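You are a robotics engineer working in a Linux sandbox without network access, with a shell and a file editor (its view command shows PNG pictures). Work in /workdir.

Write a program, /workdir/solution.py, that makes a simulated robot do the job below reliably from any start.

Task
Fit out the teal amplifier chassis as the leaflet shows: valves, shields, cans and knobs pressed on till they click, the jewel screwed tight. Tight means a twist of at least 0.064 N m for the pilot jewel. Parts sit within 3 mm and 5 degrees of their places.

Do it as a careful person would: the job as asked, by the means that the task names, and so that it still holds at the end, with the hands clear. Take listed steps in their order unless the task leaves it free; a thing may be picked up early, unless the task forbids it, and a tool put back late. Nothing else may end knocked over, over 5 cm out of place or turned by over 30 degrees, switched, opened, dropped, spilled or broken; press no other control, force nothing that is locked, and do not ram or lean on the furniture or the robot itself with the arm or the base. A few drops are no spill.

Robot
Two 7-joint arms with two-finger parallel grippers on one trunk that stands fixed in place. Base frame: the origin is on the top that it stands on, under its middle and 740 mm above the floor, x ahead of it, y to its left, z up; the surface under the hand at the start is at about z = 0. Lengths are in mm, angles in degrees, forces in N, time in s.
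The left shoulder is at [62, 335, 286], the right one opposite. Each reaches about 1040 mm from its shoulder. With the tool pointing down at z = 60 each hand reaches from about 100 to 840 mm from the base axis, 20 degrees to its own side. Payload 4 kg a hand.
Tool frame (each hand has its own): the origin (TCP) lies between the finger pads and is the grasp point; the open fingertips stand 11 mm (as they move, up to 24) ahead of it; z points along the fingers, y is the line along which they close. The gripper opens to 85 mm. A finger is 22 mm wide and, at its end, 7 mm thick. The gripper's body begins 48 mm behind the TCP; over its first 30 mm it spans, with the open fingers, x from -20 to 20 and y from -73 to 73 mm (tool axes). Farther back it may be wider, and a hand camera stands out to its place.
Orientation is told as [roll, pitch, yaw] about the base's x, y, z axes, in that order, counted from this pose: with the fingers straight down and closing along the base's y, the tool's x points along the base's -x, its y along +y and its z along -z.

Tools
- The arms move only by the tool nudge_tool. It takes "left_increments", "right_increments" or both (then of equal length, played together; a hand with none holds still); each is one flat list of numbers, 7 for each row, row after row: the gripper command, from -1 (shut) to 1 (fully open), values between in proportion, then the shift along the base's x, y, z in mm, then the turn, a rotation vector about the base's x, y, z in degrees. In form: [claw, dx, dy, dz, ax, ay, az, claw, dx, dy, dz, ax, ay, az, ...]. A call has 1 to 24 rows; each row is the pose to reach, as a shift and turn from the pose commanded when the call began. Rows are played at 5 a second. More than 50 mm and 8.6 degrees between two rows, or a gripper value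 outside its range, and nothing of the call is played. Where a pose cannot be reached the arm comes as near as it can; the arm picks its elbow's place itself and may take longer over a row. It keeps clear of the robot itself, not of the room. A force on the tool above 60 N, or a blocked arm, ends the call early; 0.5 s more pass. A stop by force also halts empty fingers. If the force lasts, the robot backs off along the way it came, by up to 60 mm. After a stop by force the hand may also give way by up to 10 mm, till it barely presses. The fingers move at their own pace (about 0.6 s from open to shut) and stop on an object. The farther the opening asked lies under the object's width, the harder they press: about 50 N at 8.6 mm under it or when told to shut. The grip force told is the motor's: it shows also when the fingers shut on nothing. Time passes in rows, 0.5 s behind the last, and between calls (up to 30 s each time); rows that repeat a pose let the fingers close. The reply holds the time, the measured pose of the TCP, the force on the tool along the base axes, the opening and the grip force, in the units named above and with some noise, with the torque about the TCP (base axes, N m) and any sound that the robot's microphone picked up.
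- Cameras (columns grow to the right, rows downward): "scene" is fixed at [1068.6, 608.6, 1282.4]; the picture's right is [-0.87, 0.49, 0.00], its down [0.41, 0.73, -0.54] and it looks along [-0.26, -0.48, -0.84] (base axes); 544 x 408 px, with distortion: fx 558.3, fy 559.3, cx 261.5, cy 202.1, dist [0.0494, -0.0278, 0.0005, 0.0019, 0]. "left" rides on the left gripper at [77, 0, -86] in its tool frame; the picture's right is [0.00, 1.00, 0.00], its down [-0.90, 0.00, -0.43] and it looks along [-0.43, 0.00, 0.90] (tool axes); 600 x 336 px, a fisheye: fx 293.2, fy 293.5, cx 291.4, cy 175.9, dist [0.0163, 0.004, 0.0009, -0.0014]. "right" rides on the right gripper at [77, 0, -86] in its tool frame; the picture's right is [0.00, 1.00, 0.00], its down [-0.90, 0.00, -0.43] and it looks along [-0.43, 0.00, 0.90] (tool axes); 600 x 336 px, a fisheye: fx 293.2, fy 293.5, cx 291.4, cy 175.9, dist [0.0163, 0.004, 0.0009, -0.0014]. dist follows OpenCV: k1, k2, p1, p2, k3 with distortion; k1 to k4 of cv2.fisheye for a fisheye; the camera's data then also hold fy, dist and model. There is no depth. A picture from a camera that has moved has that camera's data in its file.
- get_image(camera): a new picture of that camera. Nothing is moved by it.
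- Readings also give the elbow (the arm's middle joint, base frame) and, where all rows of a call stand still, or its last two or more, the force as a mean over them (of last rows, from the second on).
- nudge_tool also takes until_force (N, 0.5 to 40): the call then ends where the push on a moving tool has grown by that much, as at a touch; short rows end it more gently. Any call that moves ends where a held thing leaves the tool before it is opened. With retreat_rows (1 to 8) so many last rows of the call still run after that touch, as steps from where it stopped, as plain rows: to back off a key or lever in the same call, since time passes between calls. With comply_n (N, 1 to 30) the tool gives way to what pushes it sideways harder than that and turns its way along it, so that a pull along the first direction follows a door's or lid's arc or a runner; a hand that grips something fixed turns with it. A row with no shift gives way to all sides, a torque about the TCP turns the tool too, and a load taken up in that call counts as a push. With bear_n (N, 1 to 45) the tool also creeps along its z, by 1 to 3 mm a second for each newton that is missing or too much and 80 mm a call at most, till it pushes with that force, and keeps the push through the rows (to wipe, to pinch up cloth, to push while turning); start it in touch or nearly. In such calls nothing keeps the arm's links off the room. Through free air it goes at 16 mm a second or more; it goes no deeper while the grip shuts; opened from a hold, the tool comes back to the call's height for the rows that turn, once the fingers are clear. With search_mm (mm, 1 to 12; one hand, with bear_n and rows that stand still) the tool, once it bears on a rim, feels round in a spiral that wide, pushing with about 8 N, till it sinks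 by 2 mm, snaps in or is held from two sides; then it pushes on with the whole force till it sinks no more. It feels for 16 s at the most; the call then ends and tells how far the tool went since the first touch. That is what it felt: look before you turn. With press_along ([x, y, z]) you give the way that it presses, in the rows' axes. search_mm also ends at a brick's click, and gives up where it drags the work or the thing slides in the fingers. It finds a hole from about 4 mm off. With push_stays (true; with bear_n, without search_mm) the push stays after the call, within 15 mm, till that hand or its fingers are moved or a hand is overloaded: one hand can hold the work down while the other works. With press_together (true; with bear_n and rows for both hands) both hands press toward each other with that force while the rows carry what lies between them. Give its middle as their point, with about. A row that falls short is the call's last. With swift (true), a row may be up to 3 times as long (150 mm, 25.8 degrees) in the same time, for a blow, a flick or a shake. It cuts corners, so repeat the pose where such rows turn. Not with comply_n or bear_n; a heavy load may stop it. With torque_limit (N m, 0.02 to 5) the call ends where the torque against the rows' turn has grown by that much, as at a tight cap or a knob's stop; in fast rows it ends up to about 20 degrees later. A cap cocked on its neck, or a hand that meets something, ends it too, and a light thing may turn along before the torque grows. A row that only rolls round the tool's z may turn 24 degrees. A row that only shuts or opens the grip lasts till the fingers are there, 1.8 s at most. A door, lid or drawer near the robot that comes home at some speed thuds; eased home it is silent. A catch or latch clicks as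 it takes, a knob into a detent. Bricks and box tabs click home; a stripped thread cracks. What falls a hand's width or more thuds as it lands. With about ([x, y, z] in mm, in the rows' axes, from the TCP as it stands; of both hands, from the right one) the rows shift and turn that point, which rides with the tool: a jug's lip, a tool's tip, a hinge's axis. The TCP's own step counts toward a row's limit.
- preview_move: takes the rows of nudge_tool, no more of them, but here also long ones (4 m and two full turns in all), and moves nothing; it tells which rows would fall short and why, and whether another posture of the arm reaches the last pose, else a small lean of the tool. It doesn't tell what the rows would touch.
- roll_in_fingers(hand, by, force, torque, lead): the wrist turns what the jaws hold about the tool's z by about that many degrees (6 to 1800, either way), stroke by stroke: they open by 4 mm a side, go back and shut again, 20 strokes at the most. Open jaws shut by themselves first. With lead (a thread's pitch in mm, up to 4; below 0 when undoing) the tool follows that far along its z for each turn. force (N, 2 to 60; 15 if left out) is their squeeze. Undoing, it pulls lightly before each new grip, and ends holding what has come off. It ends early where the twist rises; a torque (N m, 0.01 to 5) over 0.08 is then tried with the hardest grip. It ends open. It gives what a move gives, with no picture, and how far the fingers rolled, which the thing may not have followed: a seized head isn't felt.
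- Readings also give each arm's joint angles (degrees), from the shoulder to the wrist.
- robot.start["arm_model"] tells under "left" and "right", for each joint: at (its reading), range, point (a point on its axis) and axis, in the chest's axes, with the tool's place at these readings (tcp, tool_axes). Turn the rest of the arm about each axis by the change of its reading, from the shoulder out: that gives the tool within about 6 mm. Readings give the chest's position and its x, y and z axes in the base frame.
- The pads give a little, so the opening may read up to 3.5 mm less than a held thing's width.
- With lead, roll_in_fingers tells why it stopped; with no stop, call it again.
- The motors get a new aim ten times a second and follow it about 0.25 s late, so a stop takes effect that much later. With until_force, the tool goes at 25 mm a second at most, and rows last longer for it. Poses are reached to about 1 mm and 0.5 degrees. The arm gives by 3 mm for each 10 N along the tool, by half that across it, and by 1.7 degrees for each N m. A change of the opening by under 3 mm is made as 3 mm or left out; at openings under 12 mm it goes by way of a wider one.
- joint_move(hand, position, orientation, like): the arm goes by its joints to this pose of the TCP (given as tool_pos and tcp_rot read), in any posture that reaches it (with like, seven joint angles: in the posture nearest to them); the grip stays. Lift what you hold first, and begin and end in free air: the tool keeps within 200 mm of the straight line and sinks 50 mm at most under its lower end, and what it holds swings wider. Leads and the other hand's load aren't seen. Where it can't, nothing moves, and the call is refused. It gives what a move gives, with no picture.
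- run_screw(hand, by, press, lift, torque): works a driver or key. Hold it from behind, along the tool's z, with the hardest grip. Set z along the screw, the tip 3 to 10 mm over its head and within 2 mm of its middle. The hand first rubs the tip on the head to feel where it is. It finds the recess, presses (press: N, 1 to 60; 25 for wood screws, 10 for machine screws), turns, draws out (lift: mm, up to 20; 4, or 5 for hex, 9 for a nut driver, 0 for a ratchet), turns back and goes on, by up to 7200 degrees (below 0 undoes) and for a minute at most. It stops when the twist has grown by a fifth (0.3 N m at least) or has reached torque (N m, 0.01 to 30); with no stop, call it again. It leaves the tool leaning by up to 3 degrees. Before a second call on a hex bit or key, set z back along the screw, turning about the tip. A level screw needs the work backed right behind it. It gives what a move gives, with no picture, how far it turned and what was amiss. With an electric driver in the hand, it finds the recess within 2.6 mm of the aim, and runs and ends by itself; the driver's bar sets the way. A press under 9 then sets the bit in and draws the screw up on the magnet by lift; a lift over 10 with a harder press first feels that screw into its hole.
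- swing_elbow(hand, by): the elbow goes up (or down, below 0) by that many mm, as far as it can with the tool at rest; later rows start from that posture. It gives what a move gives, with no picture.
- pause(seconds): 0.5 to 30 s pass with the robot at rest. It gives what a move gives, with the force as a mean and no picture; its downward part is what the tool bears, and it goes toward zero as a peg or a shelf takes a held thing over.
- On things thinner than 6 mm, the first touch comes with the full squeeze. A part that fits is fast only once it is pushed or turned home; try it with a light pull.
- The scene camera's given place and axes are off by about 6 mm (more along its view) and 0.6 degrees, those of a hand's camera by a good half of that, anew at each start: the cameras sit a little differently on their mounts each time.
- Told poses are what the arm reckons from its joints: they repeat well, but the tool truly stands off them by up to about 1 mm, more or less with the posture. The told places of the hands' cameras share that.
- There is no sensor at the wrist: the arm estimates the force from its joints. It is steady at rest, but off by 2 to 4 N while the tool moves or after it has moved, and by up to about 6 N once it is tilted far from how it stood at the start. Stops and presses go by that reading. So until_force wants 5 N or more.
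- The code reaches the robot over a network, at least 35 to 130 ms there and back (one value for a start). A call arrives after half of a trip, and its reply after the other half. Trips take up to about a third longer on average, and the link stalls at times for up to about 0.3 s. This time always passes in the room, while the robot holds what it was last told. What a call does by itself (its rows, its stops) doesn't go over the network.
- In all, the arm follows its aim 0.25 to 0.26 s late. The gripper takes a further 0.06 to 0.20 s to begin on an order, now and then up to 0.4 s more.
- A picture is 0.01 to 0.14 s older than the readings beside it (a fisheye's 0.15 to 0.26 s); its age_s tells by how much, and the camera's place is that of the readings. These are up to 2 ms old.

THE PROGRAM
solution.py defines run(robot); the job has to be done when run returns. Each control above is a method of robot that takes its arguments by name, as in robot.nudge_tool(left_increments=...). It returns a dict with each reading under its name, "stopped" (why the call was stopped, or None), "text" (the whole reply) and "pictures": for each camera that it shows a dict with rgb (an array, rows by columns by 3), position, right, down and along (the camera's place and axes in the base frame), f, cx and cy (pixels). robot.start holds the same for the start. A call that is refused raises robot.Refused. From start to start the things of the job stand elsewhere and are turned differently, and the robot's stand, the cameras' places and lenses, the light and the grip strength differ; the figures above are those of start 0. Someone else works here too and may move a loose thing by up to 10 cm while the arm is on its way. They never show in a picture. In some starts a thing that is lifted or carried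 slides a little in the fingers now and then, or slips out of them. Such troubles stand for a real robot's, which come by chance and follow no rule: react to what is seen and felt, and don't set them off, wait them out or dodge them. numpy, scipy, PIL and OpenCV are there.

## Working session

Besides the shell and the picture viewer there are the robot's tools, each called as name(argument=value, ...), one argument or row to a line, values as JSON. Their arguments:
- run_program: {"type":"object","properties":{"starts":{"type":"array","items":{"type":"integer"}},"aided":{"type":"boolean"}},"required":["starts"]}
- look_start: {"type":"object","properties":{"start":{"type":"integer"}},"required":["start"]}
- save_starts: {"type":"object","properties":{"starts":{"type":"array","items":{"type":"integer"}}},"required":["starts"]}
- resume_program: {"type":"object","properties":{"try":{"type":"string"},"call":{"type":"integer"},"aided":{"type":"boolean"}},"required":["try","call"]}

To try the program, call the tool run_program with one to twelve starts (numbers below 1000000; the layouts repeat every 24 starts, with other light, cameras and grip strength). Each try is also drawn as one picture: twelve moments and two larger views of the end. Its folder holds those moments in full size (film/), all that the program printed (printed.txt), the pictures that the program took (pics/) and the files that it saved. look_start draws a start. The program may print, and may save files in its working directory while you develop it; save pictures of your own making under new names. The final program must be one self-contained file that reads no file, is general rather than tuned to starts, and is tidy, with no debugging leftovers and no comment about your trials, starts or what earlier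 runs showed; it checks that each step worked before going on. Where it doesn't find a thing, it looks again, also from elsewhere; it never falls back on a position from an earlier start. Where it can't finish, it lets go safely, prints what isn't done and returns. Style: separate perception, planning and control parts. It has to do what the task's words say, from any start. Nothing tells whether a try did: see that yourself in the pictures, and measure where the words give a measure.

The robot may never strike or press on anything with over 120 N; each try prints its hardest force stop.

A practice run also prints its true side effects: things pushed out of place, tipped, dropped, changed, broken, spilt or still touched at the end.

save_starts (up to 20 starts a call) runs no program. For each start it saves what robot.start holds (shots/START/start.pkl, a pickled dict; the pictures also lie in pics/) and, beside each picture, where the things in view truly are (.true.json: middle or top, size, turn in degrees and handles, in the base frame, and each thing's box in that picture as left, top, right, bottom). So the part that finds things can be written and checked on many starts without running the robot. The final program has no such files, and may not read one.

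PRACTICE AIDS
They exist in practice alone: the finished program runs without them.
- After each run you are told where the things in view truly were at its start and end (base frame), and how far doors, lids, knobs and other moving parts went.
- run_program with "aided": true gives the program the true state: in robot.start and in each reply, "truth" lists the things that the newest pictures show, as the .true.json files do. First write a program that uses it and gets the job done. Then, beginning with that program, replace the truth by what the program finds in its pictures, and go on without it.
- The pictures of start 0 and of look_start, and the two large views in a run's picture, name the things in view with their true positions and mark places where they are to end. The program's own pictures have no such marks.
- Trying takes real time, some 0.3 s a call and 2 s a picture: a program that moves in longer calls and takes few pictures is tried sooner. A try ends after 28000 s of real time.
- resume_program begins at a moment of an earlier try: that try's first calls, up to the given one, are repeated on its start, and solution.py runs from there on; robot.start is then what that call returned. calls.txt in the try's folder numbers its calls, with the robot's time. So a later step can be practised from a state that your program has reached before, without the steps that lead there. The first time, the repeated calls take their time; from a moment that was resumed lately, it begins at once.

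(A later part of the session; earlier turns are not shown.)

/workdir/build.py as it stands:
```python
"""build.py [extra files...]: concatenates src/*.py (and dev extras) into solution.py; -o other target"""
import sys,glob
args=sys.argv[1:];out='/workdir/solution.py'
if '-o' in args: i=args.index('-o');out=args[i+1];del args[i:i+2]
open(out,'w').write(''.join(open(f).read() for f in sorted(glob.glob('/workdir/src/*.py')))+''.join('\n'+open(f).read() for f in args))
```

run_program(
  starts=[160,170,171,172,173,174,175,176,177,178,179,180],
  aided=true,
)

```text
start 160: the program ran to its end; ended at 1877 s after 925 calls; force stops 0; side effects: none; picture: runs/064_start160/film.png
truly, at the start (base frame, mm): valve amplifier chassis middle [674.0, 55.0, 62.0], turned -167.0 degrees; small valve middle [701.0, 261.0, 22.0], turned 106.0 degrees; small valve middle [691.0, 390.0, 22.0], turned -66.0 degrees; small valve middle [568.0, 262.0, 22.0], turned -92.0 degrees; valve shield middle [633.0, 272.0, 25.0], turned -98.0 degrees; valve shield middle [537.0, 455.0, 21.0], turned 178.0 degrees; valve shield middle [751.0, -260.0, 25.0], turned -137.0 degrees; power valve middle [734.0, -340.0, 18.0], turned -91.0 degrees; power valve middle [755.0, 406.0, 30.0], turned -19.0 degrees; rectifier valve middle [642.0, -365.0, 16.0], turned -80.0 degrees; capacitor can middle [747.0, -144.0, 28.0], turned -139.0 degrees; capacitor can middle [826.0, -213.0, 28.0], turned -94.0 degrees; control knob middle [539.0, -182.0, 22.0], turned 31.0 degrees; control knob middle [531.0, -353.0, 10.0], turned -39.0 degrees; control knob middle [643.0, 468.0, 10.0], turned 150.0 degrees; control knob middle [772.0, 304.0, 22.0], turned -54.0 degrees
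truly, at the end (base frame, mm): valve amplifier chassis middle [675.0, 54.0, 62.0], turned -168.0 degrees; small valve middle [615.0, 39.0, 86.0], turned 101.0 degrees; small valve middle [555.0, 26.0, 86.0], turned 101.0 degrees; small valve middle [676.0, 52.0, 86.0], turned 101.0 degrees; valve shield middle [555.0, 26.0, 88.0], turned 107.0 degrees; valve shield middle [615.0, 39.0, 88.0], turned 163.0 degrees; valve shield middle [676.0, 52.0, 88.0], turned 55.0 degrees; power valve middle [611.0, -27.0, 105.0], turned -89.0 degrees; power valve middle [678.0, -13.0, 105.0], turned -102.0 degrees; rectifier valve middle [744.0, 2.0, 98.0], turned -139.0 degrees; capacitor can middle [811.0, 89.0, 88.0], turned 77.0 degrees; capacitor can middle [745.0, 74.0, 88.0], turned 77.0 degrees; control knob middle [711.0, 126.0, 70.0], turned -14.0 degrees; control knob middle [590.0, 99.0, 70.0], turned -87.0 degrees; control knob middle [650.0, 112.0, 70.0], turned -61.0 degrees; control knob middle [529.0, 85.0, 70.0], turned 67.0 degrees
[785] control knob: the part has slid in the fingers
[925] All parts are fitted.
[925] cpu 127 calls 925 pics 176 MB 263

start 170: the program ran to its end; ended at 2426 s after 1112 calls; force stops 0; side effects: none; picture: runs/064_start170/film.png
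truly, at the start (base frame, mm): valve amplifier chassis middle [687.0, 79.0, 62.0], turned 178.0 degrees; small valve middle [542.0, 397.0, 22.0], turned 145.0 degrees; small valve middle [675.0, 452.0, 10.0], turned -96.0 degrees; small valve middle [604.0, 260.0, 22.0], turned 40.0 degrees; valve shield middle [795.0, 428.0, 25.0], turned 83.0 degrees; valve shield middle [546.0, 496.0, 13.0], turned 145.0 degrees; valve shield middle [500.0, -288.0, 13.0], turned -147.0 degrees; power valve middle [755.0, -368.0, 18.0], turned -91.0 degrees; power valve middle [553.0, 263.0, 30.0], turned -29.0 degrees; rectifier valve middle [474.0, -108.0, 16.0], turned -37.0 degrees; capacitor can middle [807.0, -254.0, 28.0], turned 139.0 degrees; capacitor can middle [643.0, -235.0, 28.0], turned 109.0 degrees; control knob middle [543.0, -345.0, 12.0], turned -172.0 degrees; control knob middle [798.0, -133.0, 22.0], turned 47.0 degrees; control knob middle [670.0, 299.0, 22.0], turned 74.0 degrees; control knob middle [676.0, 350.0, 22.0], turned -77.0 degrees
truly, at the end (base frame, mm): valve amplifier chassis middle [688.0, 79.0, 62.0], turned 178.0 degrees; small valve middle [626.0, 79.0, 86.0], turned 102.0 degrees; small valve middle [564.0, 80.0, 86.0], turned 89.0 degrees; small valve middle [688.0, 77.0, 86.0], turned 105.0 degrees; valve shield middle [564.0, 80.0, 88.0], turned 128.0 degrees; valve shield middle [626.0, 79.0, 88.0], turned 24.0 degrees; valve shield middle [688.0, 77.0, 88.0], turned -19.0 degrees; power valve middle [606.0, 15.0, 105.0], turned -124.0 degrees; power valve middle [674.0, 13.0, 105.0], turned -141.0 degrees; rectifier valve middle [742.0, 12.0, 98.0], turned -19.0 degrees; capacitor can middle [760.0, 81.0, 88.0], turned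 -135.0 degrees; capacitor can middle [828.0, 79.0, 88.0], turned 131.0 degrees; control knob middle [554.0, 145.0, 70.0], turned -156.0 degrees; control knob middle [616.0, 143.0, 70.0], turned -111.0 degrees; control knob middle [678.0, 141.0, 70.0], turned -27.0 degrees; control knob middle [740.0, 140.0, 70.0], turned 119.0 degrees
[409] valve shield: the part did not click
[427] valve shield: the part did not click
[452] valve shield: something is in the part's way
[537] valve shield: something is in the part's way
[1112] All parts are fitted.
[1112] cpu 210 calls 1112 pics 201 MB 253

start 171: the program ran to its end; ended at 1860 s after 865 calls; force stops 0; side effects: none; picture: runs/064_start171/film.png
truly, at the start (base frame, mm): valve amplifier chassis middle [630.0, -49.0, 62.0], turned -161.0 degrees; small valve middle [683.0, 243.0, 22.0], turned -168.0 degrees; small valve middle [653.0, 271.0, 22.0], turned -19.0 degrees; small valve middle [561.0, 336.0, 22.0], turned -59.0 degrees; valve shield middle [549.0, 444.0, 13.0], turned -103.0 degrees; valve shield middle [654.0, 332.0, 25.0], turned 1.0 degrees; valve shield middle [736.0, -398.0, 19.0], turned 24.0 degrees; power valve middle [683.0, -419.0, 21.0], turned -157.0 degrees; power valve middle [677.0, 407.0, 26.0], turned 64.0 degrees; rectifier valve middle [440.0, -257.0, 16.0], turned -148.0 degrees; capacitor can middle [675.0, -248.0, 28.0], turned 65.0 degrees; capacitor can middle [543.0, -404.0, 16.0], turned -91.0 degrees; control knob middle [562.0, -246.0, 22.0], turned 108.0 degrees; control knob middle [467.0, -390.0, 10.0], turned 140.0 degrees; control knob middle [745.0, 215.0, 22.0], turned 71.0 degrees; control knob middle [741.0, 388.0, 22.0], turned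 26.0 degrees
truly, at the end (base frame, mm): valve amplifier chassis middle [630.0, -49.0, 62.0], turned -161.0 degrees; small valve middle [572.0, -71.0, 86.0], turned 101.0 degrees; small valve middle [514.0, -91.0, 86.0], turned 38.0 degrees; valve shield middle [572.0, -71.0, 88.0], turned -42.0 degrees; valve shield middle [631.0, -51.0, 88.0], turned 110.0 degrees; valve shield middle [514.0, -91.0, 88.0], turned 31.0 degrees; power valve middle [576.0, -138.0, 105.0], turned -133.0 degrees; power valve middle [640.0, -115.0, 105.0], turned 31.0 degrees; rectifier valve middle [705.0, -93.0, 98.0], turned -78.0 degrees; capacitor can middle [697.0, -22.0, 88.0], turned 141.0 degrees; capacitor can middle [762.0, 0.0, 88.0], turned 165.0 degrees; control knob middle [599.0, 6.0, 70.0], turned -72.0 degrees; control knob middle [482.0, -35.0, 70.0], turned 119.0 degrees; control knob middle [540.0, -14.0, 70.0], turned -130.0 degrees; control knob middle [658.0, 26.0, 70.0], turned -97.0 degrees; pilot jewel middle [742.0, 59.0, 71.0], turned 37.0 degrees
[530] capacitor can: the part is not where it was
[648] control knob: the part slipped out
[865] All parts are fitted.
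[865] cpu 145 calls 865 pics 190 MB 305

start 172: the program ran to its end; ended at 1922 s after 891 calls; force stops 0; side effects: none; picture: runs/064_start172/film.png
truly, at the start (base frame, mm): valve amplifier chassis middle [596.0, 1.0, 62.0], turned -65.0 degrees; small valve middle [719.0, 359.0, 22.0], turned 56.0 degrees; small valve middle [734.0, 257.0, 22.0], turned 180.0 degrees; small valve middle [489.0, 413.0, 14.0], turned 102.0 degrees; valve shield middle [537.0, 321.0, 25.0], turned 115.0 degrees; valve shield middle [641.0, 292.0, 25.0], turned 177.0 degrees; valve shield middle [672.0, -400.0, 13.0], turned 51.0 degrees; power valve middle [462.0, -393.0, 18.0], turned 1.0 degrees; power valve middle [525.0, 270.0, 60.0], turned -90.0 degrees; rectifier valve middle [684.0, -305.0, 28.0], turned -140.0 degrees; capacitor can middle [560.0, -281.0, 28.0], turned -57.0 degrees; capacitor can middle [737.0, -403.0, 16.0], turned 127.0 degrees; control knob middle [814.0, -309.0, 15.0], turned 85.0 degrees; control knob middle [766.0, -256.0, 22.0], turned -47.0 degrees; control knob middle [651.0, 405.0, 10.0], turned -167.0 degrees; control knob middle [581.0, 440.0, 12.0], turned 175.0 degrees
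truly, at the end (base frame, mm): valve amplifier chassis middle [597.0, 1.0, 62.0], turned -65.0 degrees; small valve middle [651.0, -111.0, 86.0], turned -152.0 degrees; small valve middle [625.0, -54.0, 86.0], turned -139.0 degrees; small valve middle [599.0, 2.0, 86.0], turned 169.0 degrees; valve shield middle [599.0, 2.0, 88.0], turned 137.0 degrees; valve shield middle [625.0, -54.0, 88.0], turned -167.0 degrees; valve shield middle [651.0, -111.0, 88.0], turned 16.0 degrees; power valve middle [662.0, 18.0, 105.0], turned 140.0 degrees; power valve middle [690.0, -44.0, 105.0], turned 125.0 degrees; rectifier valve middle [633.0, 80.0, 98.0], turned -164.0 degrees; capacitor can middle [534.0, 126.0, 88.0], turned 145.0 degrees; capacitor can middle [563.0, 64.0, 88.0], turned -170.0 degrees; control knob middle [546.0, -36.0, 70.0], turned 140.0 degrees; control knob middle [598.0, -149.0, 70.0], turned 169.0 degrees; control knob middle [572.0, -92.0, 70.0], turned -71.0 degrees; control knob middle [520.0, 20.0, 70.0], turned 56.0 degrees
[891] All parts are fitted.
[891] cpu 148 calls 891 pics 180 MB 264

start 173: the program ran to its end; ended at 1883 s after 873 calls; force stops 0; side effects: none; picture: runs/064_start173/film.png
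truly, at the start (base frame, mm): valve amplifier chassis middle [602.0, -9.0, 62.0], turned -88.0 degrees; small valve middle [713.0, 413.0, 10.0], turned -98.0 degrees; small valve middle [642.0, 407.0, 10.0], turned 101.0 degrees; small valve middle [519.0, 380.0, 22.0], turned -120.0 degrees; valve shield middle [526.0, 218.0, 25.0], turned -111.0 degrees; valve shield middle [721.0, 252.0, 25.0], turned -116.0 degrees; valve shield middle [446.0, -377.0, 13.0], turned 72.0 degrees; power valve middle [367.0, -232.0, 18.0], turned 145.0 degrees; power valve middle [525.0, 270.0, 60.0], turned -90.0 degrees; rectifier valve middle [540.0, -390.0, 23.0], turned -120.0 degrees; capacitor can middle [568.0, -309.0, 28.0], turned 135.0 degrees; capacitor can middle [736.0, -304.0, 28.0], turned 141.0 degrees; control knob middle [715.0, -398.0, 10.0], turned 6.0 degrees; control knob middle [819.0, -335.0, 10.0], turned 174.0 degrees; control knob middle [565.0, 339.0, 22.0], turned -43.0 degrees; control knob middle [749.0, 319.0, 22.0], turned -126.0 degrees
truly, at the end (base frame, mm): valve amplifier chassis middle [603.0, -9.0, 62.0], turned -88.0 degrees; valve shield middle [609.0, -133.0, 88.0], turned -116.0 degrees; valve shield middle [607.0, -71.0, 88.0], turned -72.0 degrees; valve shield middle [605.0, -9.0, 88.0], turned 118.0 degrees; power valve middle [671.0, -87.0, 105.0], turned -23.0 degrees; power valve middle [669.0, -19.0, 105.0], turned 130.0 degrees; rectifier valve middle [667.0, 49.0, 98.0], turned -90.0 degrees; capacitor can middle [597.0, 63.0, 88.0], turned 170.0 degrees; capacitor can middle [594.0, 131.0, 88.0], turned 91.0 degrees; control knob middle [543.0, -85.0, 70.0], turned 81.0 degrees; control knob middle [545.0, -147.0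, 70.0], turned 105.0 degrees; control knob middle [539.0, 39.0, 70.0], turned 117.0 degrees; control knob middle [541.0, -23.0, 70.0], turned 40.0 degrees; pilot jewel middle [532.0, 129.0, 71.0], turned 90.0 degrees; green patch plug middle [443.0, 474.0, 7.0], turned 80.0 degrees; green patch plug middle [443.0, 446.0, 7.0], turned 53.0 degrees
[873] All parts are fitted.
[873] cpu 163 calls 873 pics 175 MB 271

start 174: the program ran to its end; ended at 2025 s after 1000 calls; force stops 0; side effects: none; picture: runs/064_start174/film.png
truly, at the start (base frame, mm): valve amplifier chassis middle [615.0, 10.0, 62.0], turned 90.0 degrees; small valve middle [587.0, 385.0, 22.0], turned 173.0 degrees; small valve middle [673.0, 405.0, 10.0], turned 92.0 degrees; small valve middle [580.0, 237.0, 22.0], turned 75.0 degrees; valve shield middle [547.0, 406.0, 13.0], turned 88.0 degrees; valve shield middle [582.0, 297.0, 25.0], turned 105.0 degrees; valve shield middle [792.0, -199.0, 25.0], turned -104.0 degrees; power valve middle [779.0, -399.0, 18.0], turned 112.0 degrees; power valve middle [525.0, 270.0, 60.0], turned -90.0 degrees; rectifier valve middle [437.0, -273.0, 16.0], turned -120.0 degrees; capacitor can middle [618.0, -407.0, 16.0], turned -94.0 degrees; capacitor can middle [670.0, -401.0, 20.0], turned -141.0 degrees; control knob middle [744.0, -216.0, 22.0], turned -78.0 degrees; control knob middle [750.0, -271.0, 22.0], turned 22.0 degrees; control knob middle [672.0, 292.0, 22.0], turned -50.0 degrees; control knob middle [740.0, 280.0, 22.0], turned -75.0 degrees
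truly, at the end (base frame, mm): valve amplifier chassis middle [616.0, 10.0, 62.0], turned 90.0 degrees; small valve middle [614.0, 10.0, 86.0], turned 87.0 degrees; small valve middle [614.0, 72.0, 86.0], turned -64.0 degrees; valve shield middle [614.0, 134.0, 88.0], turned 91.0 degrees; valve shield middle [614.0, 10.0, 88.0], turned -58.0 degrees; valve shield middle [614.0, 72.0, 88.0], turned -45.0 degrees; power valve middle [550.0, 90.0, 105.0], turned 32.0 degrees; power valve middle [550.0, 22.0, 105.0], turned 115.0 degrees; rectifier valve middle [550.0, -46.0, 98.0], turned 42.0 degrees; capacitor can middle [620.0, -130.0, 88.0], turned 115.0 degrees; capacitor can middle [620.0, -62.0, 88.0], turned -162.0 degrees; control knob middle [678.0, 22.0, 70.0], turned -81.0 degrees; control knob middle [678.0, -40.0, 70.0], turned 36.0 degrees; control knob middle [678.0, 146.0, 70.0], turned -52.0 degrees; control knob middle [678.0, 84.0, 70.0], turned -92.0 degrees; pilot jewel middle [682.0, -130.0, 71.0], turned 145.0 degrees
[777] pilot jewel: no part is at hand
[1000] All parts are fitted.
[1000] cpu 197 calls 1000 pics 198 MB 292

start 175: the program ran to its end; ended at 1840 s after 841 calls; force stops 0; side effects: none; picture: runs/064_start175/film.png
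truly, at the start (base frame, mm): valve amplifier chassis middle [615.0, 60.0, 62.0], turned 90.0 degrees; small valve middle [487.0, 459.0, 15.0], turned -43.0 degrees; small valve middle [704.0, 337.0, 22.0], turned -7.0 degrees; small valve middle [660.0, 368.0, 22.0], turned 125.0 degrees; valve shield middle [574.0, 467.0, 19.0], turned 133.0 degrees; valve shield middle [712.0, 471.0, 15.0], turned -118.0 degrees; valve shield middle [807.0, -348.0, 13.0], turned -64.0 degrees; power valve middle [602.0, -345.0, 25.0], turned -59.0 degrees; power valve middle [525.0, 320.0, 60.0], turned -90.0 degrees; rectifier valve middle [825.0, -183.0, 21.0], turned -42.0 degrees; capacitor can middle [443.0, -130.0, 16.0], turned -177.0 degrees; capacitor can middle [727.0, -335.0, 24.0], turned -99.0 degrees; control knob middle [553.0, -359.0, 10.0], turned -90.0 degrees; control knob middle [682.0, -156.0, 22.0], turned 161.0 degrees; control knob middle [734.0, 299.0, 22.0], turned -89.0 degrees; control knob middle [750.0, 395.0, 22.0], turned -90.0 degrees
truly, at the end (base frame, mm): valve amplifier chassis middle [616.0, 60.0, 62.0], turned 90.0 degrees; small valve middle [614.0, 122.0, 86.0], turned 101.0 degrees; small valve middle [614.0, 60.0, 86.0], turned 149.0 degrees; valve shield middle [614.0, 122.0, 88.0], turned 69.0 degrees; valve shield middle [614.0, 184.0, 88.0], turned 57.0 degrees; valve shield middle [614.0, 60.0, 88.0], turned -165.0 degrees; power valve middle [550.0, 140.0, 105.0], turned 7.0 degrees; power valve middle [550.0, 72.0, 105.0], turned 159.0 degrees; rectifier valve middle [550.0, 4.0, 98.0], turned 88.0 degrees; capacitor can middle [620.0, -80.0, 88.0], turned 74.0 degrees; capacitor can middle [620.0, -12.0, 88.0], turned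 167.0 degrees; control knob middle [678.0, 196.0, 70.0], turned -150.0 degrees; control knob middle [678.0, 72.0, 70.0], turned 90.0 degrees; control knob middle [678.0, 10.0, 70.0], turned -105.0 degrees; control knob middle [678.0, 134.0, 70.0], turned 167.0 degrees; pilot jewel middle [682.0, -80.0, 71.0], turned 70.0 degrees
[841] All parts are fitted.
[841] cpu 161 calls 841 pics 179 MB 264

start 176: the program ran to its end; ended at 2231 s after 1108 calls; force stops 0; side effects: none; picture: runs/064_start176/film.png
truly, at the start (base frame, mm): valve amplifier chassis middle [615.0, 10.0, 62.0], turned 90.0 degrees; small valve middle [723.0, 413.0, 10.0], turned -45.0 degrees; small valve middle [628.0, 228.0, 22.0], turned 89.0 degrees; small valve middle [601.0, 431.0, 10.0], turned 66.0 degrees; valve shield middle [676.0, 312.0, 25.0], turned 91.0 degrees; valve shield middle [567.0, 343.0, 25.0], turned 165.0 degrees; valve shield middle [674.0, -211.0, 25.0], turned -104.0 degrees; power valve middle [666.0, -263.0, 30.0], turned -136.0 degrees; power valve middle [525.0, 270.0, 60.0], turned -90.0 degrees; rectifier valve middle [516.0, -460.0, 16.0], turned 113.0 degrees; capacitor can middle [648.0, -447.0, 19.0], turned -170.0 degrees; capacitor can middle [551.0, -208.0, 28.0], turned 19.0 degrees; control knob middle [819.0, -183.0, 10.0], turned -97.0 degrees; control knob middle [547.0, -382.0, 16.0], turned -173.0 degrees; control knob middle [724.0, 362.0, 22.0], turned 130.0 degrees; control knob middle [621.0, 290.0, 22.0], turned -60.0 degrees
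truly, at the end (base frame, mm): valve amplifier chassis middle [616.0, 10.0, 62.0], turned 90.0 degrees; small valve middle [614.0, 10.0, 86.0], turned -146.0 degrees; small valve middle [614.0, 72.0, 86.0], turned -68.0 degrees; valve shield middle [614.0, 72.0, 88.0], turned 16.0 degrees; valve shield middle [614.0, 10.0, 88.0], turned 66.0 degrees; valve shield middle [614.0, 134.0, 88.0], turned -58.0 degrees; power valve middle [550.0, 90.0, 105.0], turned 147.0 degrees; power valve middle [550.0, 22.0, 105.0], turned 63.0 degrees; rectifier valve middle [550.0, -46.0, 98.0], turned -146.0 degrees; capacitor can middle [620.0, -62.0, 88.0], turned -102.0 degrees; capacitor can middle [620.0, -130.0, 88.0], turned -20.0 degrees; control knob middle [678.0, 84.0, 70.0], turned -86.0 degrees; control knob middle [678.0, 146.0, 70.0], turned -143.0 degrees; control knob middle [678.0, -40.0, 70.0], turned 130.0 degrees; control knob middle [678.0, 22.0, 70.0], turned -106.0 degrees; pilot jewel middle [682.0, -130.0, 71.0], turned -44.0 degrees
[115] rectifier valve: the part slipped out
[417] small valve: the part has slid in the fingers
[1108] All parts are fitted.
[1108] cpu 236 calls 1108 pics 222 MB 284

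start 177: the program ran to its end; ended at 2155 s after 1032 calls; force stops 0; side effects: none; picture: runs/064_start177/film.png
truly, at the start (base frame, mm): valve amplifier chassis middle [696.0, 21.0, 62.0], turned 1.0 degrees; small valve middle [656.0, 284.0, 22.0], turned 42.0 degrees; small valve middle [623.0, 461.0, 10.0], turned 69.0 degrees; small valve middle [760.0, 355.0, 22.0], turned 99.0 degrees; valve shield middle [674.0, 335.0, 25.0], turned -131.0 degrees; valve shield middle [677.0, 467.0, 18.0], turned 155.0 degrees; valve shield middle [658.0, -242.0, 25.0], turned -95.0 degrees; power valve middle [682.0, -145.0, 30.0], turned -172.0 degrees; power valve middle [547.0, 455.0, 26.0], turned 43.0 degrees; rectifier valve middle [649.0, -348.0, 21.0], turned -31.0 degrees; capacitor can middle [749.0, -358.0, 16.0], turned -72.0 degrees; capacitor can middle [624.0, -176.0, 28.0], turned -41.0 degrees; control knob middle [504.0, -206.0, 12.0], turned -94.0 degrees; control knob middle [843.0, -155.0, 22.0], turned 134.0 degrees; control knob middle [758.0, 413.0, 22.0], turned -148.0 degrees; control knob middle [612.0, 305.0, 22.0], turned 170.0 degrees
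truly, at the end (base frame, mm): valve amplifier chassis middle [697.0, 21.0, 62.0], turned 1.0 degrees; small valve middle [759.0, 25.0, 87.0], turned -140.0 degrees; small valve middle [697.0, 23.0, 86.0], turned -139.0 degrees; valve shield middle [821.0, 26.0, 88.0], turned -148.0 degrees; valve shield middle [697.0, 23.0, 88.0], turned 140.0 degrees; valve shield middle [759.0, 24.0, 88.0], turned -171.0 degrees; power valve middle [775.0, 89.0, 105.0], turned 177.0 degrees; power valve middle [707.0, 87.0, 105.0], turned 80.0 degrees; rectifier valve middle [639.0, 85.0, 98.0], turned 78.0 degrees; capacitor can middle [625.0, 15.0, 88.0], turned -5.0 degrees; capacitor can middle [557.0, 13.0, 88.0], turned -45.0 degrees; control knob middle [649.0, -42.0, 70.0], turned 139.0 degrees; control knob middle [834.0, -38.0, 70.0], turned 170.0 degrees; control knob middle [711.0, -41.0, 70.0], turned -132.0 degrees; control knob middle [772.0, -39.0, 70.0], turned -121.0 degrees; pilot jewel middle [559.0, -49.0, 71.0], turned -25.0 degrees
[497] valve shield: the part did not click
[515] valve shield: the part did not click
[538] valve shield: something is in the part's way
[645] capacitor can: the part is not where it was
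[653] capacitor can: the part is not where it was
[1032] All parts are fitted.
[1032] cpu 185 calls 1032 pics 206 MB 257

start 178: the program ran to its end; ended at 1681 s after 807 calls; force stops 0; side effects: none; picture: runs/064_start178/film.png
truly, at the start (base frame, mm): valve amplifier chassis middle [594.0, 17.0, 62.0], turned -1.0 degrees; small valve middle [654.0, 348.0, 22.0], turned -73.0 degrees; small valve middle [626.0, 286.0, 22.0], turned 151.0 degrees; small valve middle [602.0, 359.0, 22.0], turned -135.0 degrees; valve shield middle [678.0, 278.0, 25.0], turned -1.0 degrees; valve shield middle [529.0, 282.0, 25.0], turned -106.0 degrees; valve shield middle [760.0, -331.0, 13.0], turned 65.0 degrees; power valve middle [395.0, -137.0, 18.0], turned -165.0 degrees; power valve middle [475.0, 320.0, 60.0], turned -90.0 degrees; rectifier valve middle [444.0, -366.0, 16.0], turned -31.0 degrees; capacitor can middle [581.0, -352.0, 16.0], turned 12.0 degrees; capacitor can middle [646.0, -336.0, 23.0], turned -103.0 degrees; control knob middle [766.0, -220.0, 10.0], turned 1.0 degrees; control knob middle [417.0, -288.0, 15.0], turned -26.0 degrees; control knob middle [537.0, 464.0, 10.0], turned -3.0 degrees; control knob middle [615.0, 455.0, 12.0], turned 31.0 degrees
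truly, at the end (base frame, mm): valve amplifier chassis middle [595.0, 17.0, 62.0], turned -1.0 degrees; small valve middle [595.0, 19.0, 86.0], turned -64.0 degrees; small valve middle [657.0, 18.0, 86.0], turned -123.0 degrees; valve shield middle [657.0, 19.0, 88.0], turned -61.0 degrees; valve shield middle [595.0, 19.0, 88.0], turned -91.0 degrees; valve shield middle [719.0, 18.0, 88.0], turned -105.0 degrees; power valve middle [607.0, 83.0, 105.0], turned 116.0 degrees; power valve middle [675.0, 82.0, 105.0], turned -88.0 degrees; rectifier valve middle [540.0, 84.0, 98.0], turned 3.0 degrees; capacitor can middle [523.0, 14.0, 88.0], turned 72.0 degrees; capacitor can middle [455.0, 15.0, 88.0], turned -46.0 degrees; control knob middle [730.0, -46.0, 70.0], turned 16.0 degrees; control knob middle [606.0, -45.0, 70.0], turned 49.0 degrees; control knob middle [668.0, -46.0, 70.0], turned 82.0 degrees; control knob middle [544.0, -44.0, 70.0], turned -153.0 degrees; pilot jewel middle [454.0, -47.0, 71.0], turned -119.0 degrees
[293] small valve: the part is not where it was
[301] small valve: the part is not where it was
[807] All parts are fitted.
[807] cpu 132 calls 807 pics 171 MB 257

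start 179: the program ran to its end; ended at 1778 s after 827 calls; force stops 0; side effects: none; picture: runs/064_start179/film.png
truly, at the start (base frame, mm): valve amplifier chassis middle [615.0, 10.0, 62.0], turned 90.0 degrees; small valve middle [519.0, 419.0, 10.0], turned 21.0 degrees; small valve middle [714.0, 218.0, 22.0], turned -94.0 degrees; small valve middle [697.0, 380.0, 22.0], turned 46.0 degrees; valve shield middle [521.0, 372.0, 25.0], turned -77.0 degrees; valve shield middle [642.0, 341.0, 25.0], turned 173.0 degrees; valve shield middle [765.0, -261.0, 25.0], turned -158.0 degrees; power valve middle [525.0, -325.0, 60.0], turned -90.0 degrees; power valve middle [619.0, 419.0, 26.0], turned 21.0 degrees; rectifier valve middle [814.0, -361.0, 24.0], turned -101.0 degrees; capacitor can middle [757.0, -398.0, 16.0], turned 118.0 degrees; capacitor can middle [688.0, -399.0, 16.0], turned 59.0 degrees; control knob middle [467.0, -300.0, 10.0], turned -25.0 degrees; control knob middle [514.0, -421.0, 10.0], turned -56.0 degrees; control knob middle [746.0, 338.0, 22.0], turned -106.0 degrees; control knob middle [746.0, 386.0, 22.0], turned -136.0 degrees
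truly, at the end (base frame, mm): valve amplifier chassis middle [616.0, 10.0, 62.0], turned 90.0 degrees; small valve middle [614.0, 72.0, 86.0], turned 86.0 degrees; small valve middle [614.0, 10.0, 86.0], turned 86.0 degrees; valve shield middle [614.0, 72.0, 88.0], turned 21.0 degrees; valve shield middle [614.0, 10.0, 88.0], turned 92.0 degrees; valve shield middle [614.0, 134.0, 88.0], turned -179.0 degrees; power valve middle [550.0, 22.0, 105.0], turned -67.0 degrees; power valve middle [550.0, 90.0, 105.0], turned -152.0 degrees; rectifier valve middle [550.0, -46.0, 98.0], turned -109.0 degrees; capacitor can middle [620.0, -62.0, 88.0], turned -145.0 degrees; capacitor can middle [620.0, -130.0, 88.0], turned -64.0 degrees; control knob middle [678.0, 146.0, 70.0], turned 159.0 degrees; control knob middle [678.0, 84.0, 70.0], turned -102.0 degrees; control knob middle [678.0, 22.0, 70.0], turned 99.0 degrees; control knob middle [678.0, -40.0, 70.0], turned -74.0 degrees; pilot jewel middle [682.0, -130.0, 71.0], turned 70.0 degrees
[827] All parts are fitted.
[827] cpu 172 calls 827 pics 169 MB 255

start 180: the program ran to its end; ended at 2260 s after 1073 calls; force stops 0; side effects: none; picture: runs/064_start180/film.png
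truly, at the start (base frame, mm): valve amplifier chassis middle [565.0, -40.0, 62.0], turned 90.0 degrees; small valve middle [438.0, 306.0, 22.0], turned 119.0 degrees; small valve middle [703.0, 160.0, 22.0], turned 12.0 degrees; small valve middle [528.0, 368.0, 10.0], turned 127.0 degrees; valve shield middle [637.0, 369.0, 13.0], turned 158.0 degrees; valve shield middle [600.0, 285.0, 25.0], turned 146.0 degrees; valve shield middle [760.0, -444.0, 13.0], turned -152.0 degrees; power valve middle [632.0, -337.0, 30.0], turned 54.0 degrees; power valve middle [475.0, 220.0, 60.0], turned -90.0 degrees; rectifier valve middle [402.0, -292.0, 16.0], turned 31.0 degrees; capacitor can middle [491.0, -434.0, 23.0], turned -56.0 degrees; capacitor can middle [555.0, -415.0, 28.0], turned 78.0 degrees; control knob middle [720.0, -257.0, 22.0], turned -173.0 degrees; control knob middle [609.0, -465.0, 12.0], turned 178.0 degrees; control knob middle [523.0, 301.0, 22.0], turned -174.0 degrees; control knob middle [630.0, 224.0, 22.0], turned -87.0 degrees
truly, at the end (base frame, mm): valve amplifier chassis middle [566.0, -40.0, 62.0], turned 90.0 degrees; small valve middle [564.0, 22.0, 86.0], turned -180.0 degrees; small valve middle [563.0, -40.0, 86.0], turned 70.0 degrees; valve shield middle [564.0, 22.0, 88.0], turned 92.0 degrees; valve shield middle [564.0, -40.0, 88.0], turned -41.0 degrees; valve shield middle [564.0, 84.0, 88.0], turned 153.0 degrees; power valve middle [500.0, 40.0, 105.0], turned -109.0 degrees; power valve middle [500.0, -28.0, 105.0], turned 143.0 degrees; rectifier valve middle [499.0, -96.0, 98.0], turned 131.0 degrees; capacitor can middle [569.0, -112.0, 88.0], turned 42.0 degrees; capacitor can middle [569.0, -180.0, 88.0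], turned -65.0 degrees; control knob middle [628.0, -90.0, 70.0], turned 43.0 degrees; control knob middle [628.0, 96.0, 70.0], turned 101.0 degrees; control knob middle [628.0, -28.0, 70.0], turned -84.0 degrees; control knob middle [628.0, 34.0, 70.0], turned 145.0 degrees; pilot jewel middle [631.0, -180.0, 71.0], turned -67.0 degrees
[686] pilot jewel: no part is at hand
[766] pilot jewel: no part is at hand
[815] control knob: the part is not where it was
[1073] All parts are fitted.
[1073] cpu 210 calls 1073 pics 250 MB 319
```

```bash
cd /workdir && python3 build.py && cmp solution.py tmp/sol_064.py && echo same && python3 -m py_compile solution.py && wc solution.py && awk 'length>130' solution.py | wc -l && ls runs | tail -5 && cat tmp/fin.py | head -40
```

```text
same
  2705  12917 184245 solution.py
0
064_start176
064_start177
064_start178
064_start179
064_start180
"""fin.py glob: last true state of each part near its seat"""
import sys;sys.path.insert(0,'/workdir/dev')
from lg import *
for r in sorted(glob.glob(f'/workdir/runs/{sys.argv[1]}*')):
    if not os.path.exists(r+'/log.pkl'): continue
    D=readlog(r);L=D['log'];ch=[e for e in L if 'pic' in e][-1]['chassis'];out=[]
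    for st in LEAFLET_STEPS:
        for p in st:
            c=p.seated.moved(ch).centre;h=None;mx=0
            for e in L:
                for t in e['r'].get('truth',[]):
                    if t['name']==p.kind.name and np.linalg.norm(t['centre']-c)<8: h=(e['n'],t);
            out.append(f"{p.kind.name.split()[-1][:3] if p.kind is not SMALL_VALVE else 'SV'}:"+(f"{np.linalg.norm((h[1]['centre']-c)[:2]):.0f}/{h[1]['centre'][2]-c[2]:.0f}/{h[1]['tilt']}" if h else '-'))
    print(r[-11:],*out)
```

```bash
cd /workdir && python3 tmp/fin.py 064 2>&1 | tail -40; wc -l src/*.py
```

```text
64_start160 val:2/1/0 val:2/1/0 val:2/1/0 SV:2/1/0 SV:2/1/0 SV:3/1/0 shi:2/0/0 shi:2/0/0 shi:3/0/0 can:2/1/0 can:2/1/0 jew:- kno:2/0/0 kno:2/0/0 kno:2/0/0 kno:2/0/0
64_start170 val:0/1/0 val:1/1/0 val:1/1/0 SV:1/1/0 SV:0/1/0 SV:1/1/0 shi:1/0/0 shi:0/0/0 shi:1/0/0 can:0/1/0 can:0/1/0 jew:- kno:1/0/0 kno:1/0/0 kno:1/0/0 kno:1/0/0
64_start171 val:1/1/0 val:1/1/0 val:0/1/0 SV:0/1/0 SV:0/1/0 SV:1/1/0 shi:0/0/0 shi:0/0/0 shi:1/0/0 can:1/1/0 can:0/1/0 jew:- kno:1/0/0 kno:1/0/0 kno:1/0/0 kno:1/0/0
64_start172 val:1/1/0 val:1/1/0 val:1/1/0 SV:1/1/0 SV:2/1/0 SV:1/1/1 shi:1/0/0 shi:2/0/0 shi:1/0/0 can:0/1/0 can:1/1/0 jew:- kno:1/0/0 kno:1/0/0 kno:2/0/0 kno:1/0/0
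64_start173 val:1/1/0 val:1/1/0 val:1/1/0 SV:1/1/0 SV:1/1/0 SV:1/1/0 shi:1/0/0 shi:1/0/0 shi:1/0/0 can:1/1/0 can:2/1/0 jew:- kno:1/0/0 kno:1/0/0 kno:1/0/0 kno:1/0/0
64_start174 val:1/1/0 val:1/1/0 val:1/1/0 SV:1/1/0 SV:1/1/0 SV:1/1/0 shi:1/0/0 shi:1/0/0 shi:1/0/0 can:1/1/0 can:1/1/0 jew:- kno:1/0/0 kno:1/0/0 kno:1/0/0 kno:1/0/0
64_start175 val:1/1/0 val:1/1/0 val:1/1/0 SV:1/1/0 SV:1/1/0 SV:1/1/0 shi:1/0/0 shi:1/0/0 shi:1/0/0 can:1/1/0 can:1/1/0 jew:- kno:1/0/0 kno:1/0/0 kno:1/0/0 kno:1/0/0
64_start176 val:1/1/0 val:1/1/0 val:1/1/0 SV:1/1/0 SV:1/1/0 SV:1/1/0 shi:1/0/0 shi:1/0/0 shi:1/0/0 can:1/1/0 can:1/1/0 jew:1/1/0 kno:1/0/0 kno:1/0/0 kno:1/0/0 kno:1/0/0
64_start177 val:2/1/0 val:2/1/0 val:2/1/0 SV:2/1/1 SV:2/2/1 SV:2/1/0 shi:2/0/0 shi:2/0/0 shi:2/0/0 can:2/1/0 can:2/1/0 jew:- kno:2/0/0 kno:2/0/0 kno:1/0/0 kno:2/0/0
64_start178 val:1/1/0 val:1/1/0 val:2/1/0 SV:1/1/1 SV:2/1/0 SV:1/1/0 shi:1/0/0 shi:1/0/0 shi:1/0/0 can:1/1/0 can:1/1/0 jew:- kno:1/0/0 kno:1/0/0 kno:2/0/0 kno:1/0/0
64_start179 val:2/1/0 val:2/1/0 val:2/1/0 SV:2/1/0 SV:2/1/0 SV:2/1/0 shi:2/0/0 shi:2/0/0 shi:2/0/0 can:2/1/0 can:2/1/0 jew:- kno:2/0/0 kno:2/0/0 kno:2/0/0 kno:2/0/0
64_start180 val:0/1/0 val:1/1/0 val:1/1/0 SV:0/1/0 SV:1/1/0 SV:1/1/0 shi:1/0/0 shi:1/0/0 shi:1/0/0 can:0/1/0 can:0/1/0 jew:- kno:1/0/0 kno:1/0/0 kno:1/0/0 kno:1/0/0
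   262 src/a_models.py
    49 src/b1_camera.py
    60 src/b2_network.py
   136 src/b3_view.py
   167 src/b4_fit.py
   171 src/b5_bench.py
    90 src/c_kinematics.py
   105 src/d1_routes.py
   173 src/d2_grasps.py
   125 src/d3_planner.py
   233 src/e_control.py
   468 src/f_job.py
   666 src/z_weights.py
  2705 total
```

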